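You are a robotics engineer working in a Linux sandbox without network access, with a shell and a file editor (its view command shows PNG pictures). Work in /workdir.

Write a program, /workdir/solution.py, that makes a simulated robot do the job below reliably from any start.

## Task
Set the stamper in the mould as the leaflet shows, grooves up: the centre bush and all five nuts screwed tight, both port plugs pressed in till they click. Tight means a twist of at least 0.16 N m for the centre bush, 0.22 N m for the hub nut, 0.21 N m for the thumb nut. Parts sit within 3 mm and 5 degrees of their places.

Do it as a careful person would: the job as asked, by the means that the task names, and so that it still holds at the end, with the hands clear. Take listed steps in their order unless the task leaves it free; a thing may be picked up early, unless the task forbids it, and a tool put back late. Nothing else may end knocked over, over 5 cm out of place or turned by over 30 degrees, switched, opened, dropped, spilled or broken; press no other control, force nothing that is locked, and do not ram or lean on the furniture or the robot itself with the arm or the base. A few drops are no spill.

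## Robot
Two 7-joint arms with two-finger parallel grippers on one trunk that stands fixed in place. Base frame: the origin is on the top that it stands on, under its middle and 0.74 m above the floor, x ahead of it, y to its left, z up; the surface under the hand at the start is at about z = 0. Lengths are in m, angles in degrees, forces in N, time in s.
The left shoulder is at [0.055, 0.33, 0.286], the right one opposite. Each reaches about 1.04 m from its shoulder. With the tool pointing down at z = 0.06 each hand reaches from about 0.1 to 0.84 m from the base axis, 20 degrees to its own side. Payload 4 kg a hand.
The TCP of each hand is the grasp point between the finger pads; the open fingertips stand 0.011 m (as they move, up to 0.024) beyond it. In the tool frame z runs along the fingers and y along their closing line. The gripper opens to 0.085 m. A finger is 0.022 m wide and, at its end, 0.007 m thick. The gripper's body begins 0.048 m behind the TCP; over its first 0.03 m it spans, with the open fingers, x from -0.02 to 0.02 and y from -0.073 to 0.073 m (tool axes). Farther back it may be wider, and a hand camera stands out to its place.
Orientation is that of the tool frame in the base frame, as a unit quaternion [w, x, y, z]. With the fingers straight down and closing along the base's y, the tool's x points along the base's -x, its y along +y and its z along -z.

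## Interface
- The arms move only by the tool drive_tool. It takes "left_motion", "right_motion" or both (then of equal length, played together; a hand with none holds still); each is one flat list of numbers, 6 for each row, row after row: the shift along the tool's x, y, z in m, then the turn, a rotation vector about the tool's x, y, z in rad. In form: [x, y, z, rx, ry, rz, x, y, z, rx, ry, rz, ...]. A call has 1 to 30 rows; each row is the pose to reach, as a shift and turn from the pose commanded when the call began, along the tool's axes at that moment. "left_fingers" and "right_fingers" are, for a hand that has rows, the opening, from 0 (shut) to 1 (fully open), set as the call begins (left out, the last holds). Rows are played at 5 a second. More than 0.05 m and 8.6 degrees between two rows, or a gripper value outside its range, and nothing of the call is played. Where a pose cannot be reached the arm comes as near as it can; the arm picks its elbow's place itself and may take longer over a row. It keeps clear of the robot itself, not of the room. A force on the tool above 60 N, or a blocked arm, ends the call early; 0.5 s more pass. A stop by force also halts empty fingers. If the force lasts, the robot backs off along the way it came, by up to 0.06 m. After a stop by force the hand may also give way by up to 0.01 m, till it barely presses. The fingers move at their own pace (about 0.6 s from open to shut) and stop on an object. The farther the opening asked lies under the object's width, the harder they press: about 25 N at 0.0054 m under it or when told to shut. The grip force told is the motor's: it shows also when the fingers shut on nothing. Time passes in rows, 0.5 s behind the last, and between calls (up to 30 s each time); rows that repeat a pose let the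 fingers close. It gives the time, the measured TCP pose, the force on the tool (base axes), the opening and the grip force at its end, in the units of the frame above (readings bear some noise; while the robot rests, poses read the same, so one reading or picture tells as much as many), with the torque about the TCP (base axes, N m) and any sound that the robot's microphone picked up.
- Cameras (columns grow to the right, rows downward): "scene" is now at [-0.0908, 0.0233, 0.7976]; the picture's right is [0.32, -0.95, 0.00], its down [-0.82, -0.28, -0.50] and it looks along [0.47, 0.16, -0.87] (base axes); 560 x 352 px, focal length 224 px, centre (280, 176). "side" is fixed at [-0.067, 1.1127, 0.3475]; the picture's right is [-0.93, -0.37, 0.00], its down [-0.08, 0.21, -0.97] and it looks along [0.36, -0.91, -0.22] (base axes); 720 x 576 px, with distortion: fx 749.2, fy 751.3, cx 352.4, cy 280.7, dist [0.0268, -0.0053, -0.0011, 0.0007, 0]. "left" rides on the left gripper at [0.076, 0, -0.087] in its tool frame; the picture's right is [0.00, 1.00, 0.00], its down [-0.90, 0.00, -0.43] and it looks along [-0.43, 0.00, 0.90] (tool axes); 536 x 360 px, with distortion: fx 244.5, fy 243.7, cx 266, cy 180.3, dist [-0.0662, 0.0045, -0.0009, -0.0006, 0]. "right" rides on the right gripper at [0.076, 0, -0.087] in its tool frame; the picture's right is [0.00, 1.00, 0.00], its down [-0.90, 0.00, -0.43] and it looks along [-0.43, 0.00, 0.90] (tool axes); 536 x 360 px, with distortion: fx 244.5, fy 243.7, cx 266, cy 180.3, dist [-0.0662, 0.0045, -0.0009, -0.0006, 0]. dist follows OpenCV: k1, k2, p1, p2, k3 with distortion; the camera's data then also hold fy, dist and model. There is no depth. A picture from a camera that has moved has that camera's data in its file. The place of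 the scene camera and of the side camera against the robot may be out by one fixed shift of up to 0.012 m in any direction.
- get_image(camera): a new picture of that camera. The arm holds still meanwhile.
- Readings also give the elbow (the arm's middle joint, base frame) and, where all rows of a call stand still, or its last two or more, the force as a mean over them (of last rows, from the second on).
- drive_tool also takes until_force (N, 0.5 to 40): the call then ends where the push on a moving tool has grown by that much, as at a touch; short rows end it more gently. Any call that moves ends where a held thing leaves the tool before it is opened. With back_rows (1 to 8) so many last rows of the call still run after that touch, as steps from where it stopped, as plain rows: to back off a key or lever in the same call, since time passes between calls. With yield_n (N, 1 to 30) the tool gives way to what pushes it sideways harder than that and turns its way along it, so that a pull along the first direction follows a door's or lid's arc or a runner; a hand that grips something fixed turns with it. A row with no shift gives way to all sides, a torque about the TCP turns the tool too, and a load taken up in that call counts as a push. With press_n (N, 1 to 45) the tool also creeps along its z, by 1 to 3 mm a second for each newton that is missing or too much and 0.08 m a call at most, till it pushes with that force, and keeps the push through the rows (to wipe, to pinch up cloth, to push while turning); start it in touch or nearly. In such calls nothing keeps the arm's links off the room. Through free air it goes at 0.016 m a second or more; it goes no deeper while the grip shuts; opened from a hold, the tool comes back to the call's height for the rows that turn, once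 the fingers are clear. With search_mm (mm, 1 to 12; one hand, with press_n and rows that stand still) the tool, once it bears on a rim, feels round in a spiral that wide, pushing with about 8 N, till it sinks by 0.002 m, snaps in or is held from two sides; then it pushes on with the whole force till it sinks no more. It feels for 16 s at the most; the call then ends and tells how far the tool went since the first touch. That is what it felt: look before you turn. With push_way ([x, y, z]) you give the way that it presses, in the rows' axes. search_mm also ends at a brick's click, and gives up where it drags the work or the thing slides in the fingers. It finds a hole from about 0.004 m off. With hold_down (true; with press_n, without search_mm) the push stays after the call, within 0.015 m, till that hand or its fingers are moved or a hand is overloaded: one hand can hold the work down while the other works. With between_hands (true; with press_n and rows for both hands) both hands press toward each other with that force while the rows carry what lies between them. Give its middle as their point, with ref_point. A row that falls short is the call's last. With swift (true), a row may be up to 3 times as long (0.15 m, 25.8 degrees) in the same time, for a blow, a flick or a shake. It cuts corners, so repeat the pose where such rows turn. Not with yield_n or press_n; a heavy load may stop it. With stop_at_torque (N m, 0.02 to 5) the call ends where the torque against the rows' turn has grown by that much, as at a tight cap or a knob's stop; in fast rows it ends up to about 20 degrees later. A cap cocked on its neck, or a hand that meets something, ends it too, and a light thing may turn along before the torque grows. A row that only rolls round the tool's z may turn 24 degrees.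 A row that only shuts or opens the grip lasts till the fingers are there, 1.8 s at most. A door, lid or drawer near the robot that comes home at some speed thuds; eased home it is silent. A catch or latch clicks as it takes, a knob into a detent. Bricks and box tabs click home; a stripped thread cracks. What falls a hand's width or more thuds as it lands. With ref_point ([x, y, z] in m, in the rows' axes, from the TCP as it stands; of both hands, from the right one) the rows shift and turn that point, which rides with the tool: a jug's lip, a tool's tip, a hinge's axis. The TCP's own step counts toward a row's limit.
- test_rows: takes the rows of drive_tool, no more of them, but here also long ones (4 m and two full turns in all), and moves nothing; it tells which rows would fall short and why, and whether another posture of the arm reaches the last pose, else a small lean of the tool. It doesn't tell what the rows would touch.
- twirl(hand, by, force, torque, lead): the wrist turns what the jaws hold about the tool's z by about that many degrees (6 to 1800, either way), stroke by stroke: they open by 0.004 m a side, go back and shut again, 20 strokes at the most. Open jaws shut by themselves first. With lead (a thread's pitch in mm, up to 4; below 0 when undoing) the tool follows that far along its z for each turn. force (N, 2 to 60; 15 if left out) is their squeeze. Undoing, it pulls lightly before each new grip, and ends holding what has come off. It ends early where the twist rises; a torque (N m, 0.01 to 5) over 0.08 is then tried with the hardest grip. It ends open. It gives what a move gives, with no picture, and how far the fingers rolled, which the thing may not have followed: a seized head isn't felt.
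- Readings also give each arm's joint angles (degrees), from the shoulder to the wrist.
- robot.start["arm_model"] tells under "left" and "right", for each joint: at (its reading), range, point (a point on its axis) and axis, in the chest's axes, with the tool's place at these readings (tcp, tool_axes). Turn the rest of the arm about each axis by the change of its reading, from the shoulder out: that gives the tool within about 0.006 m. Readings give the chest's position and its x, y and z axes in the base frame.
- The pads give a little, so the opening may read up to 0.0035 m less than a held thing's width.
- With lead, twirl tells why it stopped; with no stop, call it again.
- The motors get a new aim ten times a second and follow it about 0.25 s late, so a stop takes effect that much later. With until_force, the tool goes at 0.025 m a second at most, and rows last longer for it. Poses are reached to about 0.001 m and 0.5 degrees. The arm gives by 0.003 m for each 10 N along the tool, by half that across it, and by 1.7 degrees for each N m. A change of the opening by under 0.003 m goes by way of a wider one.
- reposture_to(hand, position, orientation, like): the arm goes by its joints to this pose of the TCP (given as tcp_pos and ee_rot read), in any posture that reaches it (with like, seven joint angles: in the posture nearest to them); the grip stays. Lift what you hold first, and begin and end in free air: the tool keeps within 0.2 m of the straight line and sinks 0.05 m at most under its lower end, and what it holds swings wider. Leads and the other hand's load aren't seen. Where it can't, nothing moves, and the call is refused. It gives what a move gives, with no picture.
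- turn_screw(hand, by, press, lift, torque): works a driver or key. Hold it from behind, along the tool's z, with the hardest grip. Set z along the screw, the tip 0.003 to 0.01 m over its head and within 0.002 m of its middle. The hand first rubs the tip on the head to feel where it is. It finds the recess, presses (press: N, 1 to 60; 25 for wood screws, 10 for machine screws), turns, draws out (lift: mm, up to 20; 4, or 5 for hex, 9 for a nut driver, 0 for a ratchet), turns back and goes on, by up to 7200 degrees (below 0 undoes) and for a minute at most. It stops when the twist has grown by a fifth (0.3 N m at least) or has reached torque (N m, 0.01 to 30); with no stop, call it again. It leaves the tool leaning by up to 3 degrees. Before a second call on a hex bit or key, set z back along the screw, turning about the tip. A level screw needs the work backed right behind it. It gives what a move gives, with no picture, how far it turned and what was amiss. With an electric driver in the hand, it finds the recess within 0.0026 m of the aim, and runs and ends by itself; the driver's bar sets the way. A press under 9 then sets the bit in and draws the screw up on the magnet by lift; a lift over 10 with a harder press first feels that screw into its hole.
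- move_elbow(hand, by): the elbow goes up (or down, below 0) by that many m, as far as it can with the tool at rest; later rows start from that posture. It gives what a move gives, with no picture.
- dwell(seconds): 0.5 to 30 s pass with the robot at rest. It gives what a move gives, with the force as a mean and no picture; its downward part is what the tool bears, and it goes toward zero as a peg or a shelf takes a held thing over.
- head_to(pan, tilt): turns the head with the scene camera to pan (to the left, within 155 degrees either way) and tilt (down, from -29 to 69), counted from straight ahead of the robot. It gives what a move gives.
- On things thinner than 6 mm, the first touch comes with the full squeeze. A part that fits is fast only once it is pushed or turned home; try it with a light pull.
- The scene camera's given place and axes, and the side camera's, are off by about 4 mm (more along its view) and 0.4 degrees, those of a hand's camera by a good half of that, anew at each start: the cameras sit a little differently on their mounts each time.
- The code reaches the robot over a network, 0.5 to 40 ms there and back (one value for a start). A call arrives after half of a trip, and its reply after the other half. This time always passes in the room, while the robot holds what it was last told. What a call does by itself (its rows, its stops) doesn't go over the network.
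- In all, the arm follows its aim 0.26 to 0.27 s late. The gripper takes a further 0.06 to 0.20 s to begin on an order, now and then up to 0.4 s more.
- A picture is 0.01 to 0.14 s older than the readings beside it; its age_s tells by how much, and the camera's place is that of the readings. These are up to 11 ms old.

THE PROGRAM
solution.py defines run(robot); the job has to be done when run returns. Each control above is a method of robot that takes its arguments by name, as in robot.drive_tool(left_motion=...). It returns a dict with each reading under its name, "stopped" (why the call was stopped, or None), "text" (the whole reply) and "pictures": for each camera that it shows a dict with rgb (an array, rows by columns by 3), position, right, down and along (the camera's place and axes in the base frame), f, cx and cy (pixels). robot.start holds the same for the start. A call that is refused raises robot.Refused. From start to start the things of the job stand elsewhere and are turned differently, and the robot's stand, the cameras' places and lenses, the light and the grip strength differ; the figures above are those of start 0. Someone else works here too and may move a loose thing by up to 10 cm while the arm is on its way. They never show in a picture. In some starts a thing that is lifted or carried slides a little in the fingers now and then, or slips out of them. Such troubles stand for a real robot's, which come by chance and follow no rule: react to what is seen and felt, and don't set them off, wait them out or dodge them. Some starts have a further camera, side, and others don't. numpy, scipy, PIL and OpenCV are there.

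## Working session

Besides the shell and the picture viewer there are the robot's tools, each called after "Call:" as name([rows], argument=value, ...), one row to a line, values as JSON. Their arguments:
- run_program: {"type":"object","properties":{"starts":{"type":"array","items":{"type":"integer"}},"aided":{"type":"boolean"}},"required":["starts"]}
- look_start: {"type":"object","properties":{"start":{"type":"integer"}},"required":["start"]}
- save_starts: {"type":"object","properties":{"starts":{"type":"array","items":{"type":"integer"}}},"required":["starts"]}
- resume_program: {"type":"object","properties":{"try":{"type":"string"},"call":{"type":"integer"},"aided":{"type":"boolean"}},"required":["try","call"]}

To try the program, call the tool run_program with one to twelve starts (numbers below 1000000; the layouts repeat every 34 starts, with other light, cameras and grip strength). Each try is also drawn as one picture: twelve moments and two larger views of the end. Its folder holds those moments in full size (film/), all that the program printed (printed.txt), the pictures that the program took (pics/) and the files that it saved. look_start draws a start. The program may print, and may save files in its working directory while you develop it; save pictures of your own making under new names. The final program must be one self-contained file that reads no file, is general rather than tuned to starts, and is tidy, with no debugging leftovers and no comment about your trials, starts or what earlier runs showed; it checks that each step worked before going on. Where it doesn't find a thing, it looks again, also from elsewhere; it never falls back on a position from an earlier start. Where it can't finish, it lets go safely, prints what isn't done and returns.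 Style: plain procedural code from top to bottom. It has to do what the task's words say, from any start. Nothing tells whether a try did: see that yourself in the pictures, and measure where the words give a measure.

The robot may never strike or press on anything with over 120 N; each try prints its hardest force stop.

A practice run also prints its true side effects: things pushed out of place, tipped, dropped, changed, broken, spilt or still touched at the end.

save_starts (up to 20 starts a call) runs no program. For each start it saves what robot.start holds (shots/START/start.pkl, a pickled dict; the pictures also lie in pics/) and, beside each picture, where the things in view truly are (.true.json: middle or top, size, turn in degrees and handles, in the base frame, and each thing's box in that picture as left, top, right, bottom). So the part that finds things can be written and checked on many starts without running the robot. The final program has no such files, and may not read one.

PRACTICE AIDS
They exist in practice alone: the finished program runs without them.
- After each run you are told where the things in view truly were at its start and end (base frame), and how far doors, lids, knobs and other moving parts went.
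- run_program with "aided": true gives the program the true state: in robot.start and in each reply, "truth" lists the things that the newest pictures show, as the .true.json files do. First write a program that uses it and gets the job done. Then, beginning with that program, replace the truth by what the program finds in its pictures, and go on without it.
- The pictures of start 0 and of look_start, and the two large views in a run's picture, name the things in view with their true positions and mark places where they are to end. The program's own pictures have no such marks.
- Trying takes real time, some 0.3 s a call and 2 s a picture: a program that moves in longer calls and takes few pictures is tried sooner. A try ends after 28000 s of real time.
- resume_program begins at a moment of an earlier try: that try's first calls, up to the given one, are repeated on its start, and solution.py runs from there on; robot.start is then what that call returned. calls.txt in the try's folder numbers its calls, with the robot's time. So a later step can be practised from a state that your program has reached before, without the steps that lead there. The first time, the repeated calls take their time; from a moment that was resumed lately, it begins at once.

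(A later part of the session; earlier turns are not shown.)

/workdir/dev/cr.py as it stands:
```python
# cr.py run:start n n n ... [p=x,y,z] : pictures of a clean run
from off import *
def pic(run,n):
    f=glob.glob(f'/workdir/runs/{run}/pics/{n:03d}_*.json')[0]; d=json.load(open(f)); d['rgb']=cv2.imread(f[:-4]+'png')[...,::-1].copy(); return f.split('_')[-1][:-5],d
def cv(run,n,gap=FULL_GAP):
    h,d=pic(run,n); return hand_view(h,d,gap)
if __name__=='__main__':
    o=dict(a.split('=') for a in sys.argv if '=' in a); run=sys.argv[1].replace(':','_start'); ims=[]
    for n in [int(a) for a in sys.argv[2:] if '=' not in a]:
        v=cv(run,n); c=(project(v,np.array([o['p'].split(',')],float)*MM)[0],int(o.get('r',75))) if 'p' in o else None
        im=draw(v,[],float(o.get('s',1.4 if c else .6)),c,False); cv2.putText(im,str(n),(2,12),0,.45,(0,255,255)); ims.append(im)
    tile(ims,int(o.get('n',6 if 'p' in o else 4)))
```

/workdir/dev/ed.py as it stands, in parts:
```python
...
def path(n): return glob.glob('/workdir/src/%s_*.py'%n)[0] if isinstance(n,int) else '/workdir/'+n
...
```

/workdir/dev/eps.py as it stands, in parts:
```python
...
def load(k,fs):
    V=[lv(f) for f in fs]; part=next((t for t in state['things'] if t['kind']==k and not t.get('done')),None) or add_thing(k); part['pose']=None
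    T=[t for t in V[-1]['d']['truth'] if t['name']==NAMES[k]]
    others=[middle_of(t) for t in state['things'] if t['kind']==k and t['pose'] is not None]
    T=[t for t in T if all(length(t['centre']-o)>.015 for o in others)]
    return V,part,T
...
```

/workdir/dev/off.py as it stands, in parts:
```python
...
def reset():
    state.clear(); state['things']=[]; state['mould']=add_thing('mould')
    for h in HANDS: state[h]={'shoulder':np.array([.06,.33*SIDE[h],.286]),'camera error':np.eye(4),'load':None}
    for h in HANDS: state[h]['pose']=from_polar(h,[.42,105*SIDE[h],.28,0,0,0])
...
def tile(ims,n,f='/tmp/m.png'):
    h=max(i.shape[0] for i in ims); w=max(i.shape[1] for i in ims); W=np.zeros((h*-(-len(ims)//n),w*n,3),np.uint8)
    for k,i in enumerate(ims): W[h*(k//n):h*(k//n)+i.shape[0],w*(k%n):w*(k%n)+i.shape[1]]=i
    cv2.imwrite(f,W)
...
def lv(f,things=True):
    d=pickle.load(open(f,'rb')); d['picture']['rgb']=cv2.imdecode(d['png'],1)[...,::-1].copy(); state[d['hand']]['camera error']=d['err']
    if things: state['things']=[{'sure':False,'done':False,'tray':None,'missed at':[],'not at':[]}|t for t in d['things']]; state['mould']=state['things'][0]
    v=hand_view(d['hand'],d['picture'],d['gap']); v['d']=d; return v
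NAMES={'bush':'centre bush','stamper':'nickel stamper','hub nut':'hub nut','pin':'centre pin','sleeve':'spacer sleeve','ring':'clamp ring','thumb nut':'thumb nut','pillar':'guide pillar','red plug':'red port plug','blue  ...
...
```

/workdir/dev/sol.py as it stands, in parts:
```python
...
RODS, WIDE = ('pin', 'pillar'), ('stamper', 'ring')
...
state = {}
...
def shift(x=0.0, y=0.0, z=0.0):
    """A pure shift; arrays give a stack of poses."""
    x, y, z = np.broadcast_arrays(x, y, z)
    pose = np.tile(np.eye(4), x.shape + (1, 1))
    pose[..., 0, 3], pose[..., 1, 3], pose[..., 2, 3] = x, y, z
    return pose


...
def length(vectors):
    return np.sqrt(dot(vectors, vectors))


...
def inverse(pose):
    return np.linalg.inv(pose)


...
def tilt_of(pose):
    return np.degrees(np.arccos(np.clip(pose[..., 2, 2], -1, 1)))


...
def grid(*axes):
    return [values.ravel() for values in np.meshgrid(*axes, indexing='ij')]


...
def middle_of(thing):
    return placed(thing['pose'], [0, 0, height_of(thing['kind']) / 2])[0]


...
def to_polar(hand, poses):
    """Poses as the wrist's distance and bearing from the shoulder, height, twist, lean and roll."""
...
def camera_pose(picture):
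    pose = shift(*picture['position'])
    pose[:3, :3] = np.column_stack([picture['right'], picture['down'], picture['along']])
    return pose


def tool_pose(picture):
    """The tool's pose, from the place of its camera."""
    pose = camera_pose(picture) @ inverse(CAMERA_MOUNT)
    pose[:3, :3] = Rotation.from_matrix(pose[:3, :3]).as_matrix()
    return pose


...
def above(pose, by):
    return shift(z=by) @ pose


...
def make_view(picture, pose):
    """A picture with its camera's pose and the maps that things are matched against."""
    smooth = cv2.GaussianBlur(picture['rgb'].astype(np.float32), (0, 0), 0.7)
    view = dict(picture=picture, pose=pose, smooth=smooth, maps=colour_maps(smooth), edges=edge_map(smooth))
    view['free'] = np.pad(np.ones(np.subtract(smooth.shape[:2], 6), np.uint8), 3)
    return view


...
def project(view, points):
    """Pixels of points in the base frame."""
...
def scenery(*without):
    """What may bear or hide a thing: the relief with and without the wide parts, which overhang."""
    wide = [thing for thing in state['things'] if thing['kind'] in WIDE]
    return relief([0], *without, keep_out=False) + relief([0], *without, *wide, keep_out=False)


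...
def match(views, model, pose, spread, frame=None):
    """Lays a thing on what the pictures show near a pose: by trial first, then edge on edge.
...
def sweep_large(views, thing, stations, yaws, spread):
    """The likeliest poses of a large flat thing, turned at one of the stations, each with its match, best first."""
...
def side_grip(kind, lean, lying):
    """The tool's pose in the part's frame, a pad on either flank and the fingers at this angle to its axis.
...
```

```bash
cd /workdir; sleep 2; dev/Q 036:144 309 -70; dev/Q 036:145 359 230;  dev/Q 036:148 359 80; dev/Q 036:150 359 -120; dev/Q 036:151 359 -170
```

```text
036:144 111(257,236)x2 119M(309,-72)x5 152(406,204)x2 159M(310,-72)x2 168(239,-357)x2 175M(310,-72)x5 207(251,283)x1 225M(309,-71)x1 229(197,203)x2 236M(390,9)x2 245(200,253)x2 253M(232,-149)x2 262(-14,-742)x1 268(199,307)x2 276M(392,-154)x2 285(202,356)x2 292M(229,9)x2 301(520,-488)x2 309M(386,6)x2 318(-13,743)x1 324(186,-309)x2 331M(391,12)x6 368(189,-360)x2 375M(228,-152)x6 410(188,-408)x2 418M(392,-152)x7 455(190,-457)x2 463M(224,12)x6 498(250,404)x3 508M(396,61)x2 518(257,346)x2 526M(396,-210)x2 540(234,-564)x5 558M(264,64)x5 580(84,-448)x1 583(132,-440)x1 586(41,-464)x1 589(80,-432)x2 597M(268,-214)x4
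036:145 105(211,452)x2 113M(366,231)x6 149(375,582)x2 157M(361,230)x3 168(169,42)x2 175M(360,232)x5 207(199,520)x1 225M(361,231)x1 229(164,432)x2 236M(447,317)x2 245(156,485)x2 252M(281,151)x2 260(148,532)x2 269M(444,146)x2 277(142,582)x2 285M(281,310)x2 293(348,-158)x2 301M(283,151)x2 309(105,73)x2 316M(443,314)x7 355(123,27)x2 362M(281,150)x6 398(136,-22)x2 405M(442,150)x7 442(152,-70)x2 449M(279,314)x2 457(-13,-744)x1 466M(277,312)x4 488(-13,744)x1 495(185,639)x2 502M(447,367)x3 514(188,580)x2 522M(445,95)x2 532(145,-173)x6 554M(313,368)x5 575(357,36)x4 588(-13,-744)x1 593(358,15)x2 603M(324,84)x4
036:148 110(224,321)x3 122M(358,79)x6 158(420,368)x2 166M(355,78)x2 174(261,-178)x2 182M(359,82)x6 216(226,390)x1 234M(358,81)x1 238(172,313)x2 245M(442,163)x2 254(173,364)x2 261M(275,-4)x2 269(177,412)x2 278M(438,-2)x2 289(176,468)x2 297M(279,157)x2 305(511,-199)x2 313M(436,159)x2 321(209,-128)x2 328M(441,161)x6 365(210,-179)x2 372M(275,-4)x6 408(208,-229)x2 415M(441,-2)x6 451(208,-279)x2 458M(275,162)x6 493(233,511)x2 500M(442,214)x2 510(233,453)x2 518M(444,-58)x4 535(200,16)x5 552M(313,217)x3 568(141,-108)x7 591M(314,-57)x4
036:150 104(185,57)x2 112M(361,-117)x7 151(403,214)x2 159M(361,-119)x2 167(278,-399)x2 175M(362,-117)x5 206(175,98)x1 224M(360,-117)x1 228(133,15)x2 235M(443,-37)x2 244(130,66)x2 251M(279,-199)x2 259(126,115)x2 268M(443,-203)x2 276(122,165)x2 284M(278,-38)x2 292(511,-367)x2 301M(282,-41)x2 309(-13,743)x1 315(220,-348)x3 326M(441,-36)x7 363(225,-399)x2 370M(275,-200)x6 406(223,-444)x2 413M(440,-200)x6 450(225,-498)x2 458M(279,-34)x7 496(166,218)x2 503M(445,16)x2 513(168,162)x2 521M(445,-251)x2 531M(389,-292)x5 551M(317,23)x3 567(160,-479)x5 583M(317,-258)x5
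036:151 114(251,250)x3 126M(360,-172)x5 159(480,172)x2 166M(361,-171)x2 174(-13,-745)x1 180(287,-477)x2 187M(359,-172)x5 219(236,116)x1 236M(361,-171)x1 241(156,67)x2 248M(442,-88)x2 256(180,114)x3 267M(279,-253)x2 275(199,157)x2 284M(443,-252)x2 292(223,202)x2 300M(278,-89)x2 308(417,-592)x2 316M(438,-250)x2 325(-14,743)x1 331(239,-402)x2 338M(442,-89)x7 377(234,-451)x2 384M(277,-251)x6 423(231,-503)x2 430M(445,-253)x6 465(225,-554)x2 473M(278,-88)x7 511(290,224)x2 518M(446,-36)x3 530(261,173)x2 538M(445,-303)x2 548(351,-368)x5 566M(303,-26)x5 588(179,-323)x1 591(185,-277)x1 594(184,-369)x1 597(165,-323)x2 604M(318,-312)x3
```

```bash
cd /workdir; dev/P 036:146 506 750; dev/P 036:147 532 668; dev/P 036:149 583 690; dev/P 036:153 568 640; dev/P 036:145 575 606
```

```text
506r(233,197,149) 510r(234,198,110) 513r(445,-31,116) 518r(442,-32,177) 521r(425,-101,154) 524r(356,-160,203) 527r(451,-16,110) 530r(445,-14,110) 533r(449,-24,109) 536r(460,-32,100) 540r(460,-32,84) 544r(433,-24,108) 549r(433,-24,105) 553r(431,-24,204) 556r(326,269,119) 562r(435,-20,99) 566r(434,-24,108) 570r(441,-23,104) 574r(627,212,118) 581r(437,-18,105) 585r(434,-23,108) 589r(437,-19,96) 593r(379,83,40) 596r(381,81,36) 603r(356,90,88) 606r(359,87,88) 608r(359,86,88) 611r(348,86,87) 614r(388,77,72) 618r(388,76,57) 622r(434,-23,114) 627r(434,-24,84) 632r(431,-26,149) 635r(205,139,147) 638r(207,139,124) 641r(204,140,124) 644r(210,132,123) 646r(212,133,123) 649r(206,146,171) 652r(208,141,170) 655r(200,214,163) 657r(199,214,163) 660r(286,158,158) 663r(239,31,123) 666r(243,32,124) 670r(241,35,124) 673r(241,35,173) 676r(240,34,147) 680r(241,34,109) 684r(444,-305,113) 692r(448,-304,149) 695r(312,-639,87) 698r(308,-642,87) 701r(308,-644,87) 704r(308,-642,84) 708r(307,-642,71) 712r(313,-35,83) 716r(313,-36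,56) 719r(312,-35,99) 726r(313,-35,72) 730r(191,-397,84) 733r(177,-412,85) 736r(209,-354,113) 739r(176,-393,84) 743r(177,-393,74) 746r(317,-310,84) 749r(317,-312,83)
532r(216,158,152) 536r(214,156,110) 540r(440,-306,110) 550r(365,252,124) 553r(364,251,127) 557r(459,-270,176) 562r(437,-290,178) 565r(488,-227,182) 568r(400,-269,185) 571r(548,-209,157) 574r(538,-270,81) 577r(544,-264,82) 581r(544,-305,115) 585r(544,-271,72) 590r(548,-271,62) 593r(550,-271,176) 597r(603,211,46) 604r(589,198,81) 607r(590,208,81) 611r(597,200,82) 614r(598,199,162) 617r(574,197,71) 621r(575,196,60) 625r(456,-319,117) 629r(458,-321,102) 635r(364,236,123) 642r(458,-320,100) 646r(455,-319,114) 650r(456,-326,99) 655r(374,240,122) 663r(457,-317,80) 668r(458,-315,147)
583r(205,-394,83) 586r(189,-411,84) 589l(-12,743,264) 595l(193,-380,83) 598l(194,-381,109) 601l(185,-389,84) 608l(199,-380,87) 611l(193,-385,86) 617r(199,-405,84) 620r(206,-405,160) 623r(212,-385,163) 626r(292,-344,161) 629r(247,-485,185) 632r(142,-469,80) 636r(116,-471,80) 639r(179,-438,107) 642r(111,-469,71) 646r(112,-466,59) 650r(359,154,39) 657r(336,171,82) 660r(340,169,81) 663r(339,172,82) 666r(340,173,98) 669r(356,152,72) 673r(356,154,56) 678r(324,-316,83) 683r(323,-316,104) 687r(323,-316,145)
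568r(178,-592,82) 571r(181,-596,83) 575r(177,-598,82) 578r(178,-579,164) 581r(183,-574,164) 584r(244,-652,159) 587r(287,-528,159) 590r(128,-619,82) 593r(132,-621,82) 596r(128,-623,82) 600r(128,-624,98) 603r(132,-623,72) 607r(132,-623,58) 611r(483,-286,40) 618r(479,-292,83) 621r(479,-287,82) 624r(471,-285,82) 627r(466,-307,72) 631r(466,-308,58) 634r(466,-308,79) 638r(323,-221,79)
575l(357,36,83) 578l(358,36,123) 581l(361,35,81) 585l(361,34,82) 588r(-13,-744,265) 593r(358,15,69) 598r(361,16,57) 603r(324,84,80)
```

```bash
cd /workdir/dev; python3 cr.py 036:146 513 518 527 536 540 544 549 553 556 562 566 574 593 603 622 632 635 638 641 649 663 676 680 684 s=.42 n=6; cp /tmp/m.png /tmp/m1.png; python3 cr.py 036:147 540 550 553 557 574 585 590 593 597 604 625 629 635 642 646 655 663 668 s=.42 n=6; cp /tmp/m.png /tmp/m2.png
```

```text
(no output)
```

View /tmp/m1.png

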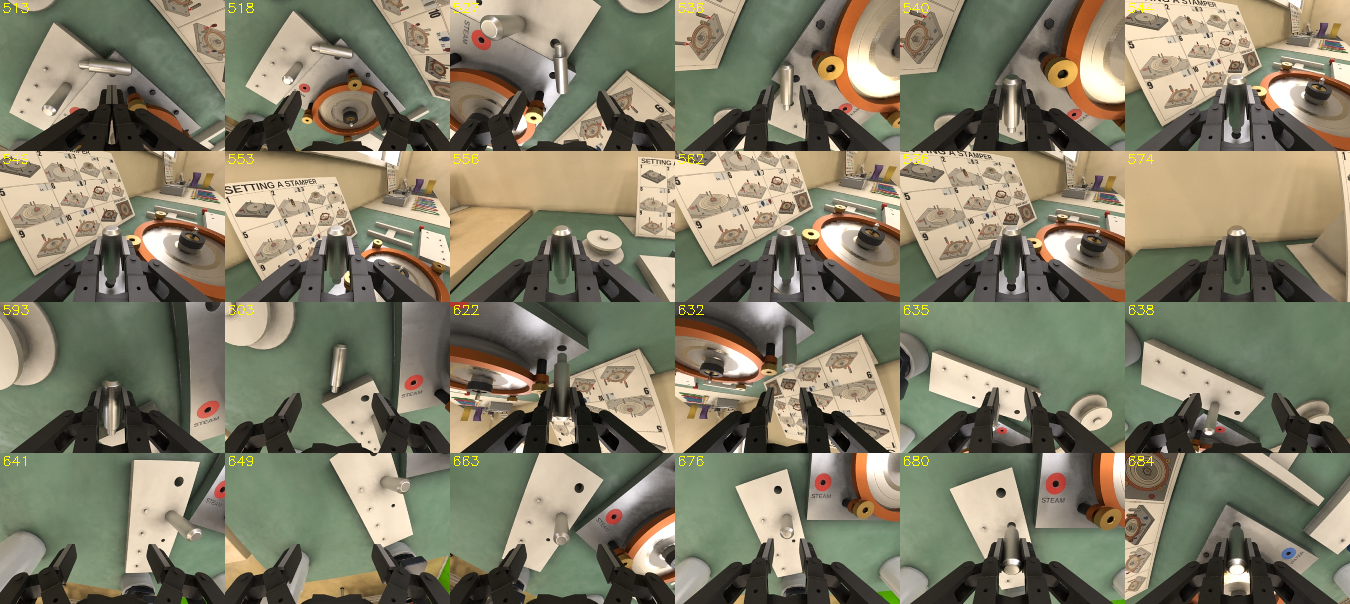

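View /tmp/m2.png

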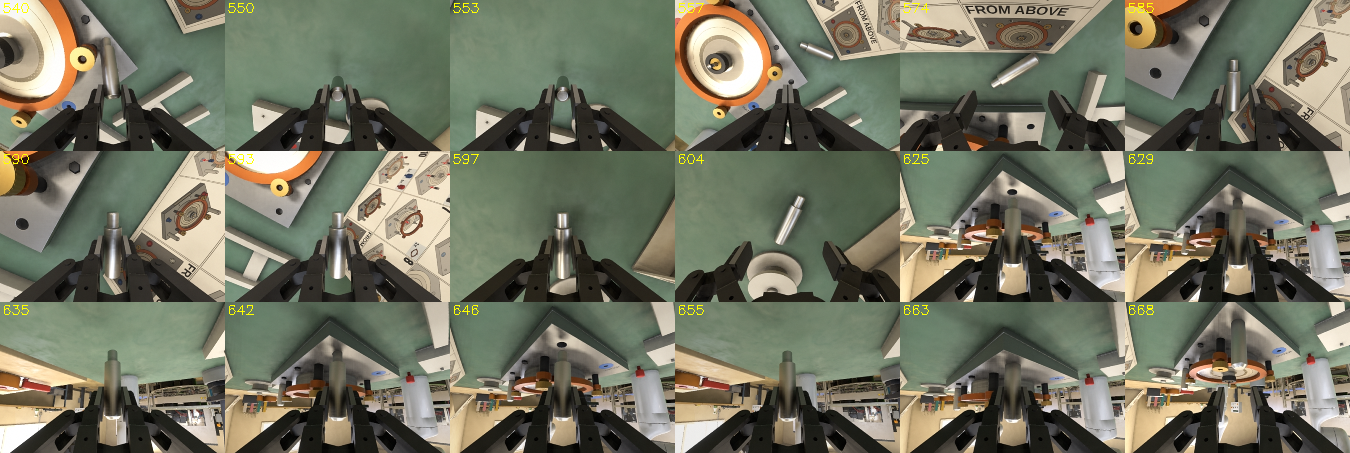

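```bash
cd /workdir/dev; python3 cr.py 036:146 506 510 513 518 603 635 s=.85 n=3; sed -n '504,520p' ../runs/036_start146/calls.txt; ls ../runs/036_start146/film
```

```text
504 1660.1 s drive_tool
505 1662.0 s reposture_to
506 1662.0 s get_image
507 1662.1 s test_rows
508 1667.5 s drive_tool
509 1667.5 s get_image
510 1667.7 s test_rows
511 1673.6 s drive_tool
512 1675.2 s drive_tool
513 1676.6 s drive_tool
514 1693.0 s drive_tool
515 1693.0 s get_image
516 1693.9 s drive_tool
517 1694.0 s test_rows
518 1695.8 s drive_tool
519 1695.8 s get_image
520 1697.4 s drive_tool
00_0s.png
01_36s.png
02_61s.png
03_99s.png
04_173s.png
05_308s.png
06_510s.png
07_630s.png
08_1048s.png
09_1657s.png
10_1843s.png
11_2050s.png
```

View /tmp/m.png

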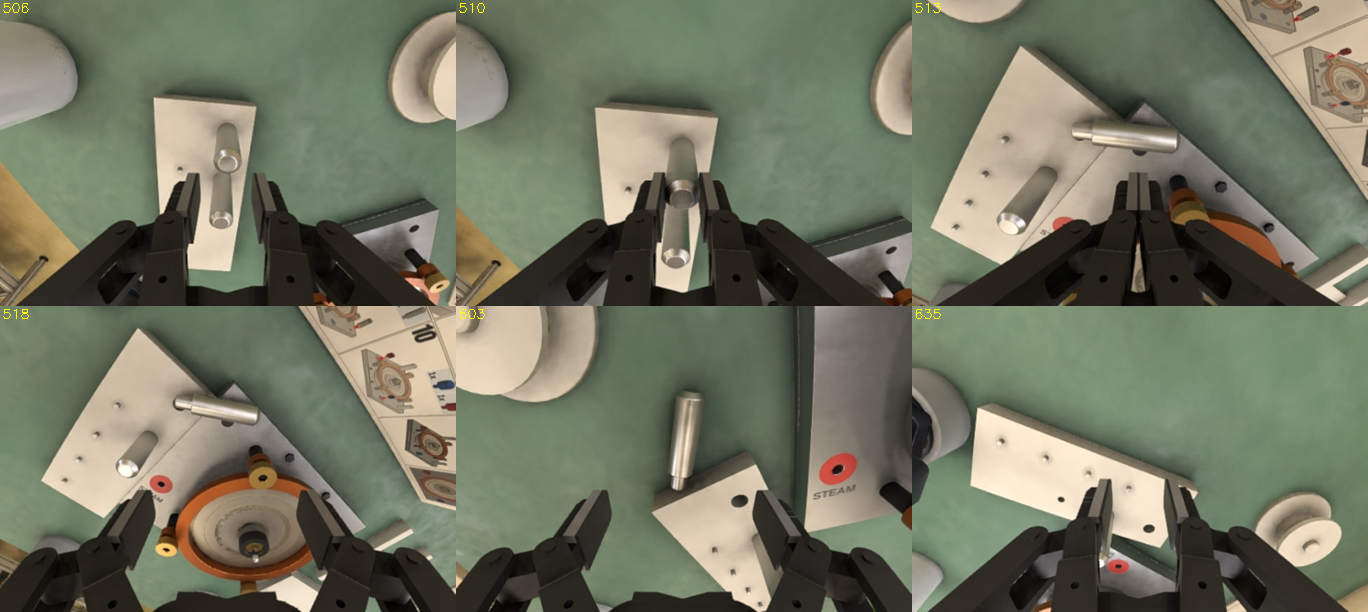

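View /workdir/runs/036_start146/film.png

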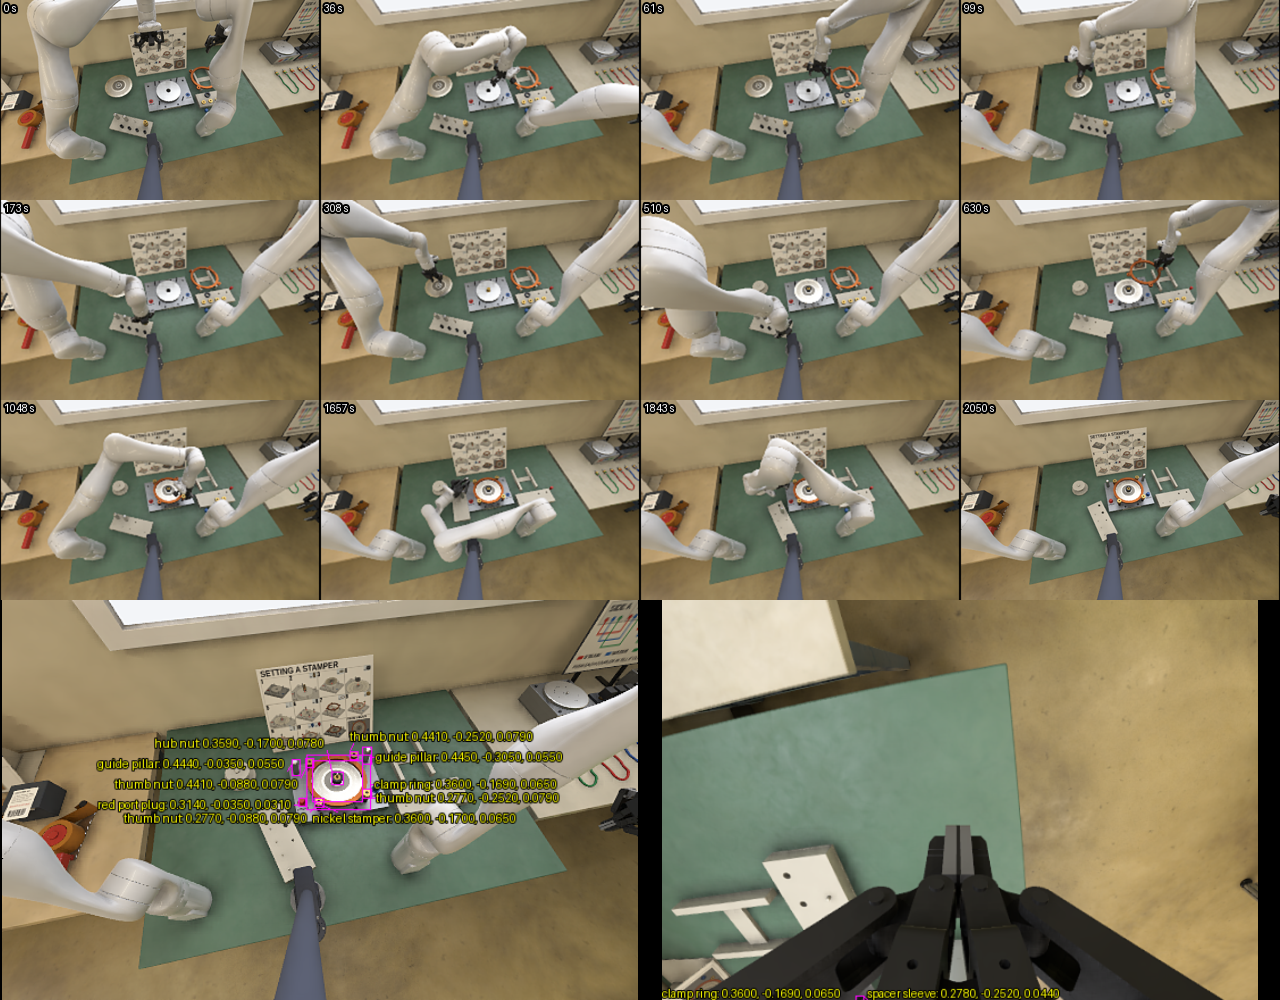

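```bash
cd /workdir/dev; cat > ends.py <<'E'
# ends.py run : start and end scene pictures, as top views; trays measured in both
from off import *
ims=[]
for r in sorted(glob.glob(f'/workdir/runs/{sys.argv[1]}_*')):
    d=json.load(open(r+'/pics/000_scene.json')); out=[]; V=[]
    for f in (r+'/pics/000_scene.png',sorted(glob.glob(r+'/film/*.png'))[-1]):
        im=cv2.imread(f)[...,::-1].copy(); V.append(make_view(dict(d,rgb=im),camera_pose(d)))
    reset(); spots=np.column_stack(grid(np.arange(0.2,0.6,0.012),np.arange(-0.55,0.55,0.012),0))
    M=sweep_large(V[:1],state['mould'],shift(*spots.T),np.arange(-24,25,6),(8,8,0,0,0,3))[0][0]
    x,y=np.meshgrid(np.arange(.62,.02,-.003),np.arange(M[1,3]+.52,M[1,3]-.52,-.003),indexing='ij')
    for v in V:
        p=project(v,np.stack([x,y,0*x+.026],-1)).astype(np.float32); out.append(cv2.remap(v['picture']['rgb'][...,::-1].copy(),p[...,0],p[...,1],cv2.INTER_LINEAR))
    e=cv2.Canny(cv2.GaussianBlur(out[0],(0,0),1),40,110); b=out[1].copy(); b[e>0]=(255,0,255)
    cv2.putText(b,r.split('start')[1],(2,14),0,.5,(0,255,255)); ims.append(b)
tile(ims,4)
E
python3 ends.py 036; cp /tmp/m.png /tmp/m1.png; python3 ends.py 031;  cp /tmp/m.png /tmp/m2.png
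```

```text
(no output)
```

View /tmp/m1.png

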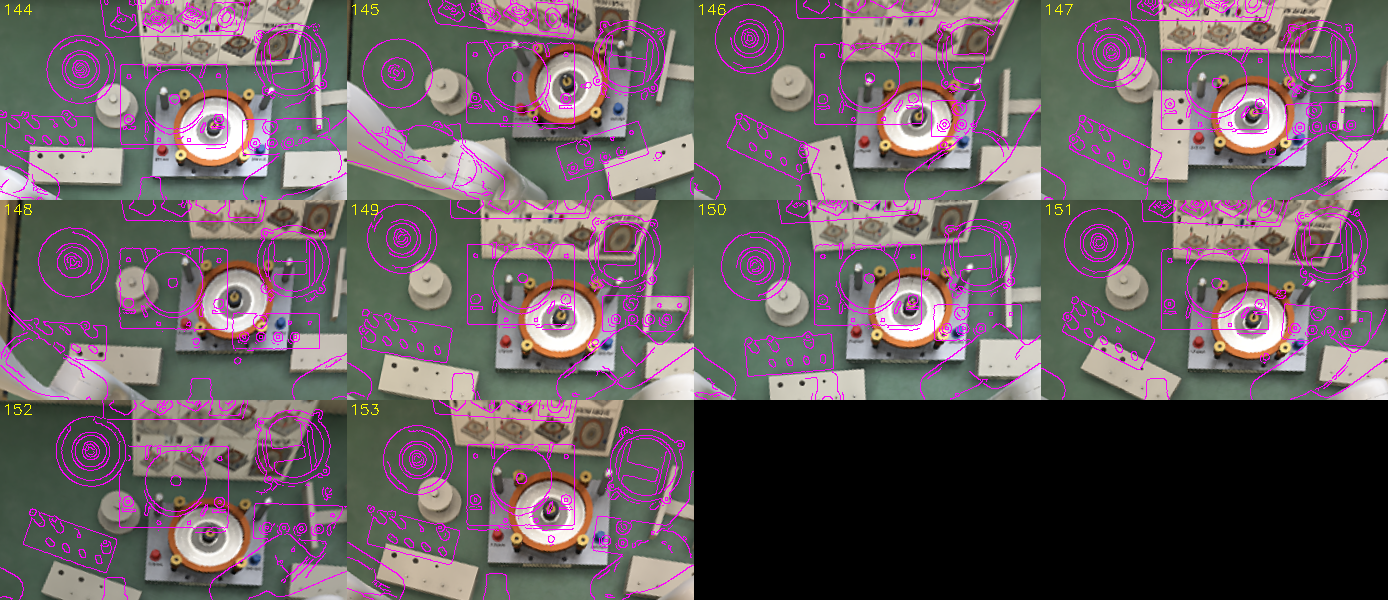

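View /tmp/m2.png

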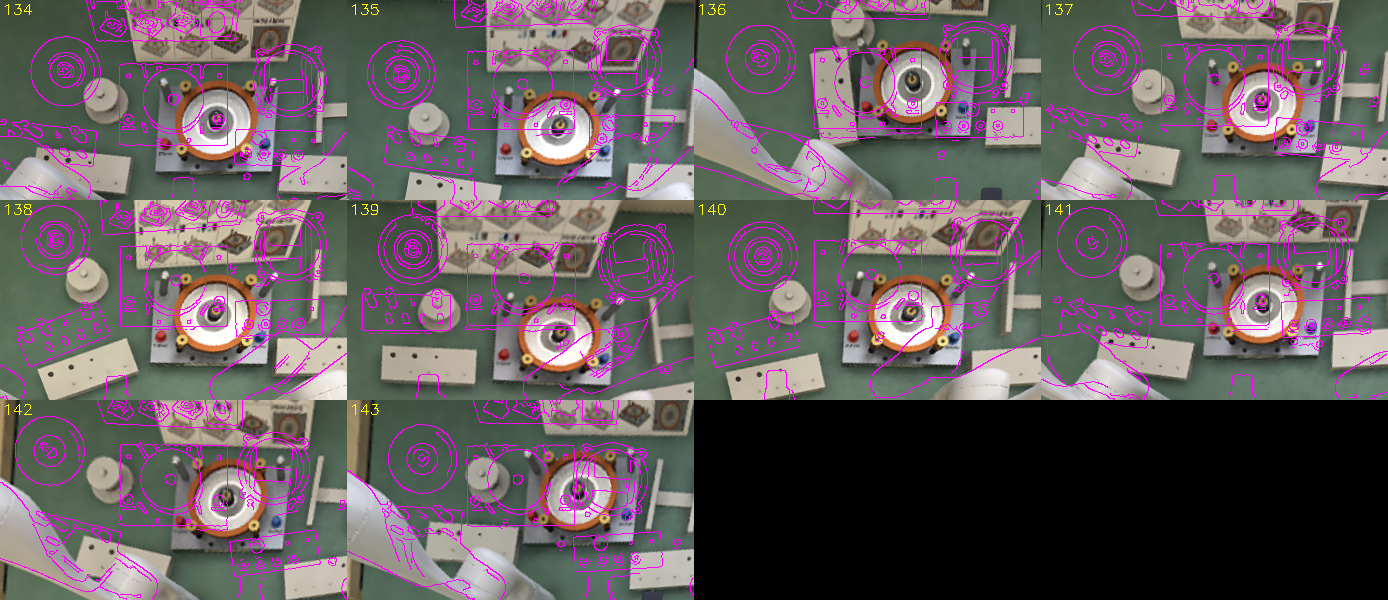

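```bash
cd /workdir; dev/Q 031:136 359 230 | tr ' ' '\n' | tail -32 | tr '\n' ' '; echo; cat dev/off.py; cd dev; cat > t25.py <<'E'
# slide of the pillar in the fingers after the lift, clean runs
from cr import *
def tcp(run,n):
    h,d=pic(run,n); return tool_pose(d)
for r in sorted(glob.glob('/workdir/runs/031_*')+glob.glob('/workdir/runs/036_*')):
    run=os.path.basename(r) if 0 else r.split('/')[-1]; reset()
    N=sorted(int(f.split('/')[-1].split('_')[0]) for f in glob.glob(r+'/pics/*.json') if 'left' in f.split('/')[-1] or 'right' in f.split('/')[-1]); N=[n for n in N if n>450]
    T=[tcp(run,n) for n in N]
    for i in range(1,len(N)):
        if abs(T[i][2,3]-.109)<.004 and abs(T[i-1][2,3]-.149)<.005 and length((T[i]-T[i-1])[:2,3])<.008:
            v=cv(run,N[i],.022); lean=180-tilt_of(T[i]); sg=np.sign(to_polar('left',T[i])[4])
            g=T[i]@inverse(side_grip('pillar',sg*round(lean/8)*8,False)); model=('pillar',scenery()); pads=T[i]@shift(z=.012); o=''
            for s in np.arange(0,.041,.005):
                P,sc=match([v],model,above(g,-s),(1.2,0,2.5,0,2,0),pads); o+=f' {(g-P)[2,3]*1000:.0f}:{sc:.2f}'
            print(run,N[i],'lean %.0f'%lean,o,flush=True)
E
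python3 t25.py
```

```text
253(168,549)x2 261M(444,145)x2 270(179,596)x2 277M(281,309)x2 285(525,-19)x2 293M(439,310)x2 301(239,-5)x2 308M(443,309)x6 345(243,-53)x2 352M(278,145)x6 388(245,-107)x4 403(275,-22)x2 408(310,-193)x1 411(219,15)x1 414(242,-104)x6 434M(442,147)x6 469(244,-157)x2 478M(282,311)x6 514(-13,743)x1 521(235,636)x2 528M(448,365)x2 536(223,572)x2 544M(443,97)x27 640(328,-233)x3 649(384,-245)x2 657(603,-196)x4 669(360,-224)x7 697M(325,376)x3 713(161,8)x3 722(176,-44)x1 725(165,11)x2 732M(315,91)x3 
import sys,pickle,glob,json,time; sys.path.insert(0,'/workdir/dev')
from sol import *
import sol, geo
np.set_printoptions(precision=2,suppress=True,linewidth=200)
def reset():
    state.clear(); state['things']=[]; state['mould']=add_thing('mould')
    for h in HANDS: state[h]={'shoulder':np.array([.06,.33*SIDE[h],.286]),'camera error':np.eye(4),'load':None}
    for h in HANDS: state[h]['pose']=from_polar(h,[.42,105*SIDE[h],.28,0,0,0])
def draw(view,items,sc=2,crop=None,mask=True):
    im=view['picture']['rgb'][...,::-1].copy()
    if mask: im[cv2.morphologyEx(view['free'],cv2.MORPH_GRADIENT,np.ones((2,2)))>0]=(255,128,0)
    im=cv2.resize(im,None,fx=sc,fy=sc,interpolation=cv2.INTER_CUBIC)
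    for i,(kind,pose) in enumerate(items):
        for u in project(view,placed(pose,outline(kind,eye_in(view,pose))[:,:3])): cv2.circle(im,tuple(int(v) for v in ((u+.5)*sc-.5)*16),16,[(0,255,0),(255,0,255),(0,255,255)][i%3],-1,cv2.LINE_AA,4)
    if crop is not None:
        c,r=crop; im=cv2.getRectSubPix(im,(int(2*r*sc),int(2*r*sc)),(float(c[0]*sc),float(c[1]*sc)))
    return im
def tile(ims,n,f='/tmp/m.png'):
    h=max(i.shape[0] for i in ims); w=max(i.shape[1] for i in ims); W=np.zeros((h*-(-len(ims)//n),w*n,3),np.uint8)
    for k,i in enumerate(ims): W[h*(k//n):h*(k//n)+i.shape[0],w*(k%n):w*(k%n)+i.shape[1]]=i
    cv2.imwrite(f,W)
reset()
def lv(f,things=True):
    d=pickle.load(open(f,'rb')); d['picture']['rgb']=cv2.imdecode(d['png'],1)[...,::-1].copy(); state[d['hand']]['camera error']=d['err']
    if things: state['things']=[{'sure':False,'done':False,'tray':None,'missed at':[],'not at':[]}|t for t in d['things']]; state['mould']=state['things'][0]
    v=hand_view(d['hand'],d['picture'],d['gap']); v['d']=d; return v
NAMES={'bush':'centre bush','stamper':'nickel stamper','hub nut':'hub nut','pin':'centre pin','sleeve':'spacer sleeve','ring':'clamp ring','thumb nut':'thumb nut','pillar':'guide pillar','red plug':'red port plug','blue plug':'blue port plug'}
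def terr(T,k,P):
    c=middle_of(dict(kind=k,pose=P)); T=[t for t in T if t['name']==NAMES[k]]
    if not T: return f'{c*1000} tilt {tilt_of(P):.0f}'
    t=min(T,key=lambda t:length(t['centre']-c)); return f"{np.round((c-t['centre'])*1000,1)} tilt {tilt_of(P):.0f}/{t['tilt']}"
031_start134 519 lean 8  -1:0.29 -1:0.30 4:0.26 14:0.15 21:0.10 24:0.11 31:0.10 36:0.09 41:0.09
031_start134 536 lean 16  -2:0.44 4:0.36 4:0.32 15:0.15 19:0.10 24:0.10 30:0.12 35:0.10 40:0.11
031_start135 523 lean 0  1:0.51 2:0.53 3:0.50 15:0.42 17:0.41 26:0.37 28:0.36 29:0.40 41:0.36
031_start135 538 lean 0  0:0.50 1:0.56 12:0.33 13:0.37 22:0.31 23:0.33 26:0.34 36:0.25 41:0.31
031_start136 525 lean 0  -1:0.42 0:0.46 6:0.36 13:0.32 21:0.34 23:0.34 24:0.32 37:0.35 40:0.38
031_start136 540 lean 0  2:0.18 8:0.27 12:0.29 16:0.31 22:0.37 31:0.56 32:0.56 34:0.59 36:0.61
031_start137 501 lean 0  1:0.65 2:0.66 2:0.63 14:0.44 16:0.45 25:0.39 27:0.40 35:0.36 41:0.33
031_start137 516 lean 8  1:0.67 1:0.65 7:0.45 8:0.41 19:0.37 24:0.30 32:0.26 35:0.26 42:0.28
031_start138 657 lean 0  4:0.47 4:0.48 6:0.49 17:0.40 19:0.39 29:0.35 30:0.36 31:0.37 40:0.33
031_start138 672 lean 0  5:0.30 9:0.40 15:0.57 17:0.60 18:0.59 19:0.60 32:0.46 35:0.46 40:0.47
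031_start139 486 lean 0  1:0.38 1:0.37 12:0.28 13:0.26 21:0.24 24:0.28 25:0.29 36:0.19 39:0.23
031_start139 501 lean 0  -1:0.28 0:0.28 11:0.27 12:0.27 20:0.21 22:0.19 25:0.14 37:0.13 39:0.13
031_start140 611 lean 0  -2:0.30 -1:0.32 11:0.22 12:0.24 20:0.19 21:0.19 27:0.11 36:0.06 39:0.07
031_start140 629 lean 0  -2:0.31 -1:0.31 10:0.23 11:0.22 20:0.19 21:0.19 28:0.11 36:0.07 39:0.06
031_start141 493 lean 0  3:0.20 5:0.25 6:0.22 16:0.17 17:0.18 28:0.18 30:0.19 32:0.20 41:0.10
031_start141 508 lean 0  3:0.31 4:0.30 5:0.32 15:0.17 16:0.17 27:0.16 28:0.18 35:0.12 38:0.15
031_start142 490 lean 0  0:0.52 1:0.51 8:0.35 14:0.41 15:0.40 25:0.30 28:0.30 36:0.27 41:0.28
031_start142 505 lean 0  1:0.57 2:0.55 3:0.56 15:0.45 16:0.47 26:0.35 28:0.33 35:0.28 40:0.29
031_start143 513 lean 0  1:0.71 1:0.68 8:0.46 14:0.42 15:0.42 24:0.38 27:0.36 35:0.30 40:0.29
031_start143 530 lean 0  1:0.65 2:0.67 2:0.67 14:0.53 15:0.52 23:0.41 25:0.41 37:0.36 38:0.34
036_start144 502 lean 8  0:0.43 1:0.41 6:0.32 7:0.32 19:0.18 23:0.17 32:0.14 34:0.17 40:0.18
036_start144 522 lean 16  1:0.43 1:0.43 6:0.31 12:0.14 22:0.11 28:0.15 29:0.12 36:0.11 40:0.16
036_start145 499 lean 0  4:0.20 7:0.23 7:0.22 13:0.18 20:0.14 28:0.15 30:0.16 32:0.17 38:0.16
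036_start145 518 lean 0  2:0.21 3:0.29 10:0.18 16:0.23 17:0.22 27:0.23 28:0.24 31:0.25 39:0.14
036_start146 510 lean 0  4:0.29 7:0.30 14:0.33 17:0.42 27:0.57 29:0.62 30:0.65 32:0.66 39:0.52
036_start146 680 lean 0  2:0.59 2:0.59 3:0.61 15:0.45 17:0.37 26:0.37 28:0.36 30:0.35 40:0.33
036_start147 517 lean 0  4:0.36 4:0.36 5:0.37 14:0.22 20:0.29 29:0.28 31:0.30 32:0.29 41:0.23
036_start147 536 lean 0  0:0.20 6:0.30 10:0.29 16:0.32 19:0.37 28:0.41 29:0.37 31:0.40 33:0.43
036_start148 497 lean 0  1:0.18 3:0.17 12:0.16 13:0.17 24:0.13 27:0.18 28:0.20 35:0.16 42:0.15
036_start148 514 lean 8  -2:0.21 -1:0.22 8:0.16 17:0.12 18:0.13 28:0.12 30:0.11 34:0.13 41:0.15
036_start149 487 lean 0  -4:0.18 6:0.23 14:0.36 15:0.33 16:0.35 24:0.28 33:0.34 34:0.37 35:0.39
036_start149 526 lean 0  -0:0.41 2:0.42 8:0.27 14:0.25 16:0.19 26:0.19 30:0.23 35:0.21 40:0.23
036_start150 500 lean 0  -2:0.50 -1:0.52 10:0.25 11:0.27 20:0.27 21:0.29 31:0.21 36:0.23 39:0.29
036_start150 517 lean 0  -6:0.49 4:0.20 7:0.17 13:0.21 20:0.14 22:0.15 29:0.16 34:0.27 40:0.01
036_start151 515 lean 0  2:0.27 2:0.25 8:0.24 9:0.22 23:0.17 24:0.20 27:0.19 32:0.17 39:0.15
036_start151 534 lean 0  -2:0.31 -1:0.29 11:0.09 12:0.10 20:0.11 23:0.09 29:0.05 36:0.08 41:0.12
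036_start152 494 lean 0  1:0.36 2:0.34 13:0.28 14:0.27 22:0.26 24:0.24 25:0.24 35:0.18 40:0.12
036_start152 511 lean 0  -4:0.29 7:0.21 8:0.21 15:0.16 16:0.17 22:0.15 28:0.14 33:0.17 40:0.06
036_start153 502 lean 16  -0:0.51 0:0.51 6:0.31 12:0.25 20:0.17 23:0.17 29:0.14 34:0.15 40:0.08
036_start153 519 lean 16  -1:0.51 -1:0.49 9:0.24 12:0.22 18:0.16 26:0.14 31:0.13 38:0.15 41:0.15
```

```bash
cd /workdir/dev; cat h_base.py | head -60; ls -d ../runs/0[23]* | wc -l; for r in 025 026 027 028 029 030 032 033; do echo $r $(ls ../runs/${r}_*/v*.pkl 2>/dev/null | wc -l) $(cat ../runs/${r}_*/log.txt 2>/dev/null | grep -c measure_grip); done; df -h /workdir | tail -1
```

```text
# ---- dev harness ----
import time, pickle, traceback
np.set_printoptions(precision=1,suppress=True,linewidth=200)
LOG=open('log.txt','w'); RD=open('rd.txt','w'); T0=time.time(); DEV={'n':0,'truth':None,'t':{}}
def log(*a): print('%4d %4d'%(state.get('readings',{}).get('clock',0),time.time()-T0),*a,file=LOG,flush=True)
def short(s):
    for a,b in (("the force on the tool changed by as much as was asked; the commanded pose now lies on the row's line, as far along as the tool got",'TOUCH'),('; the commanded pose is now the measured one',' =M'),('it sank and bears again, or is held from two sides','SANK'),('hand out of reach, approached as far as the arm can','OOR'),('tool went since the first touch','went'),('the twist at the wrist rose to the torque asked for','TORQUE')): s=s.replace(a,b)
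    return s
def extra(r): return short(' | '.join(l for l in r['text'].split('\n') if l and not l.startswith(('left_','right_','chest','head pan','clock','left joints','right joints','stops so','truth'))))
class Spy:
    def __init__(s,r): s._r=r; s.start=r.start; s.Refused=r.Refused; DEV['truth']=r.start.get('truth')
    def __getattr__(s,n):
        def f(**k):
            t=time.time()
            if t-T0>DEV.get('limit',400): raise TimeoutError('dev limit')
            try: r=getattr(s._r,n)(**k)
            except s.Refused as e: log('REFUSED',n,e); raise
            DEV['n']+=1; d=DEV['t'].setdefault(n,[0,0]); d[0]+=1; d[1]+=time.time()-t
            if 'left_joint angles' in r:
                h=k.get('hand') or ('left' if 'left_motion' in k else 'right')
                print(DEV['n'],'%.1f'%r['clock'],n[:6],h[0],'<'.join(f.name for f in traceback.extract_stack()[-2:-6:-1] if f.name not in('g','drive')),'p',np.round(np.array(r[h+'_tcp_pos'])*1000,1).tolist(),'F',r[h+'_wrist_force'],'M',r[h+'_moment'],'gap %.1f'%(r[h+'_finger_gap']*1000),'J',[round(x) for x in r[h+'_joint angles']],short(str(r['stopped'] or ''))[:40],file=RD,flush=True)
            if n=='get_image': DEV['truth']=r.get('truth')
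            elif n=='test_rows':
                if any('fall short' in x for x in r): log('   test:',[str(v)[:130] for x,v in r.items() if 'fall short' in x])
            elif extra(r): log('   ! #%d'%DEV['n'],extra(r)[:330])
            return r
        return f
def brief(h): return f"p={position_of(h)*1000} F={reading(h,'wrist_force')} M={np.round(reading(h,'moment')*100)} gap={reading(h,'finger_gap')*1000:.1f} g={reading(h,'grip_force')}"
def pstr(P): return 'None' if P is None else f"{P[:3,3]*1000} tilt {tilt_of(P):.1f} yaw {yaw_of(P):.1f}"
NAMES={'bush':'centre bush','stamper':'nickel stamper','hub nut':'hub nut','pin':'centre pin','sleeve':'spacer sleeve','ring':'clamp ring','thumb nut':'thumb nut','pillar':'guide pillar','red plug':'red port plug','blue plug':'blue port plug'}
def true_near(kind,p):
    T=[t for t in DEV['truth'] or [] if t['name']==NAMES.get(kind)]
    return min(T,key=lambda t:length(np.array(t['centre'])-p)) if T else None
def tstr(kind,p):
    t=true_near(kind,p); return 'no truth' if t is None else f"T={np.array(t['centre'])*1000} yaw {t['yaw']} tilt {t['tilt']}"
_snap=snap
def snap(hand):
    v=_snap(hand); p={k:x for k,x in v['picture'].items() if k!='rgb'}
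    pickle.dump(dict(hand=hand,picture=p,png=cv2.imencode('.png',v['picture']['rgb'][...,::-1])[1],err=state[hand]['camera error'],gap=float(reading(hand,'finger_gap')),truth=DEV['truth'],tag=DEV.get('tag'),things=[dict(t) for t in state['things']],load=state[hand]['load'],by=[f.name for f in traceback.extract_stack()[-6:-1]]),open('v%04d.pkl'%DEV['n'],'wb'))
    return v
136
025 0 0
026 2080 380
027 2392 421
028 0 0
029 1007 335
030 2193 453
032 186 43
033 1293 243
/dev/vda        252G   14G   68G  17% /
```

```bash
cd /workdir/dev; cat > t26.py <<'E'
# rods in the fingers: scores over slides along their axis, against truth
from off import *
import itertools
R=[]
F=[f for f in sorted(glob.glob('/workdir/runs/0[23]*/v*.pkl'))][int(sys.argv[1])::2]
for f in F:
    d=pickle.load(open(f,'rb'))
    if 'measure_grip' not in d['by'] or d['load']['kind'] not in RODS or d['load'].get('faked') or not d['truth']: continue
    v=lv(f); L=d['load']; k=L['kind']; g=v['tool']@L['in hand']; model=(k,scenery()); pads=v['tool']@shift(z=.012)
    c=middle_of(dict(kind=k,pose=g)); T=[t for t in d['truth'] if t['name']==NAMES[k]]
    if not T or abs(d['gap']-L['gaps'][0])>.004: continue
    t=min(T,key=lambda t:length(t['centre']-c)); res=[]
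    tip=2 if 'pick_up' in d['by'] else 14 if 'measure_over_mat' in d['by'] else 6
    for s in (0,.008,.016,.024,.032):
        P,sc=match([v],model,g@shift(z=-s),(1.2,0,2.5 if s else .7 if tip==2 else 2,0,tip,0),pads); res.append((sc,*(middle_of(dict(kind=k,pose=P))-t['centre'])*1000,tilt_of(P)-t['tilt']))
    R.append(dict(f=f,k=k,tip=tip,tilt=tilt_of(g),lean=180-tilt_of(L['in hand']),off=(c-t['centre'])*1000,res=np.array(res)))
pickle.dump(R,open(f'/tmp/r{sys.argv[1]}.pkl','wb'))
E
python3 t26.py 0 & python3 t26.py 1; wait; python3 - <<'E'
import pickle,numpy as np
np.set_printoptions(precision=2,suppress=True,linewidth=200)
R=pickle.load(open('/tmp/r0.pkl','rb'))+pickle.load(open('/tmp/r1.pkl','rb'))
for k in('pillar','pin'):
  for tip in (2,6,14):
    S=[r for r in R if r['k']==k and r['tip']==tip]; 
    if not S: continue
    ok=[r for r in S if np.linalg.norm(r['off'])<5]; gain=np.array([r['res'][2:,0].max()-r['res'][0,0] for r in ok])
    print(k,tip,len(S),len(ok),'score',np.percentile([r['res'][0,0] for r in ok],[0,5,50]),'false gain',np.percentile(gain,[50,90,97,100]))
    for r in sorted(S,key=lambda r:r['f']):
        if np.linalg.norm(r['off'])>=5: print('  ',r['f'][14:],'lean %.0f tilt %.0f'%(r['lean'],r['tilt']),r['off'].round(),r['res'][:,0],np.linalg.norm(r['res'][:,1:4],axis=1).round())
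E
```

```text
Traceback (most recent call last):
  File "/workdir/dev/t26.py", line 11, in <module>
    if not T or abs(d['gap']-L['gaps'][0])>.004: continue
                             ~^^^^^^^^
KeyError: 'gaps'
Traceback (most recent call last):
  File "/workdir/dev/t26.py", line 11, in <module>
    if not T or abs(d['gap']-L['gaps'][0])>.004: continue
                             ~^^^^^^^^
KeyError: 'gaps'
Traceback (most recent call last):
  File "<stdin>", line 3, in <module>
FileNotFoundError: [Errno 2] No such file or directory: '/tmp/r0.pkl'
```

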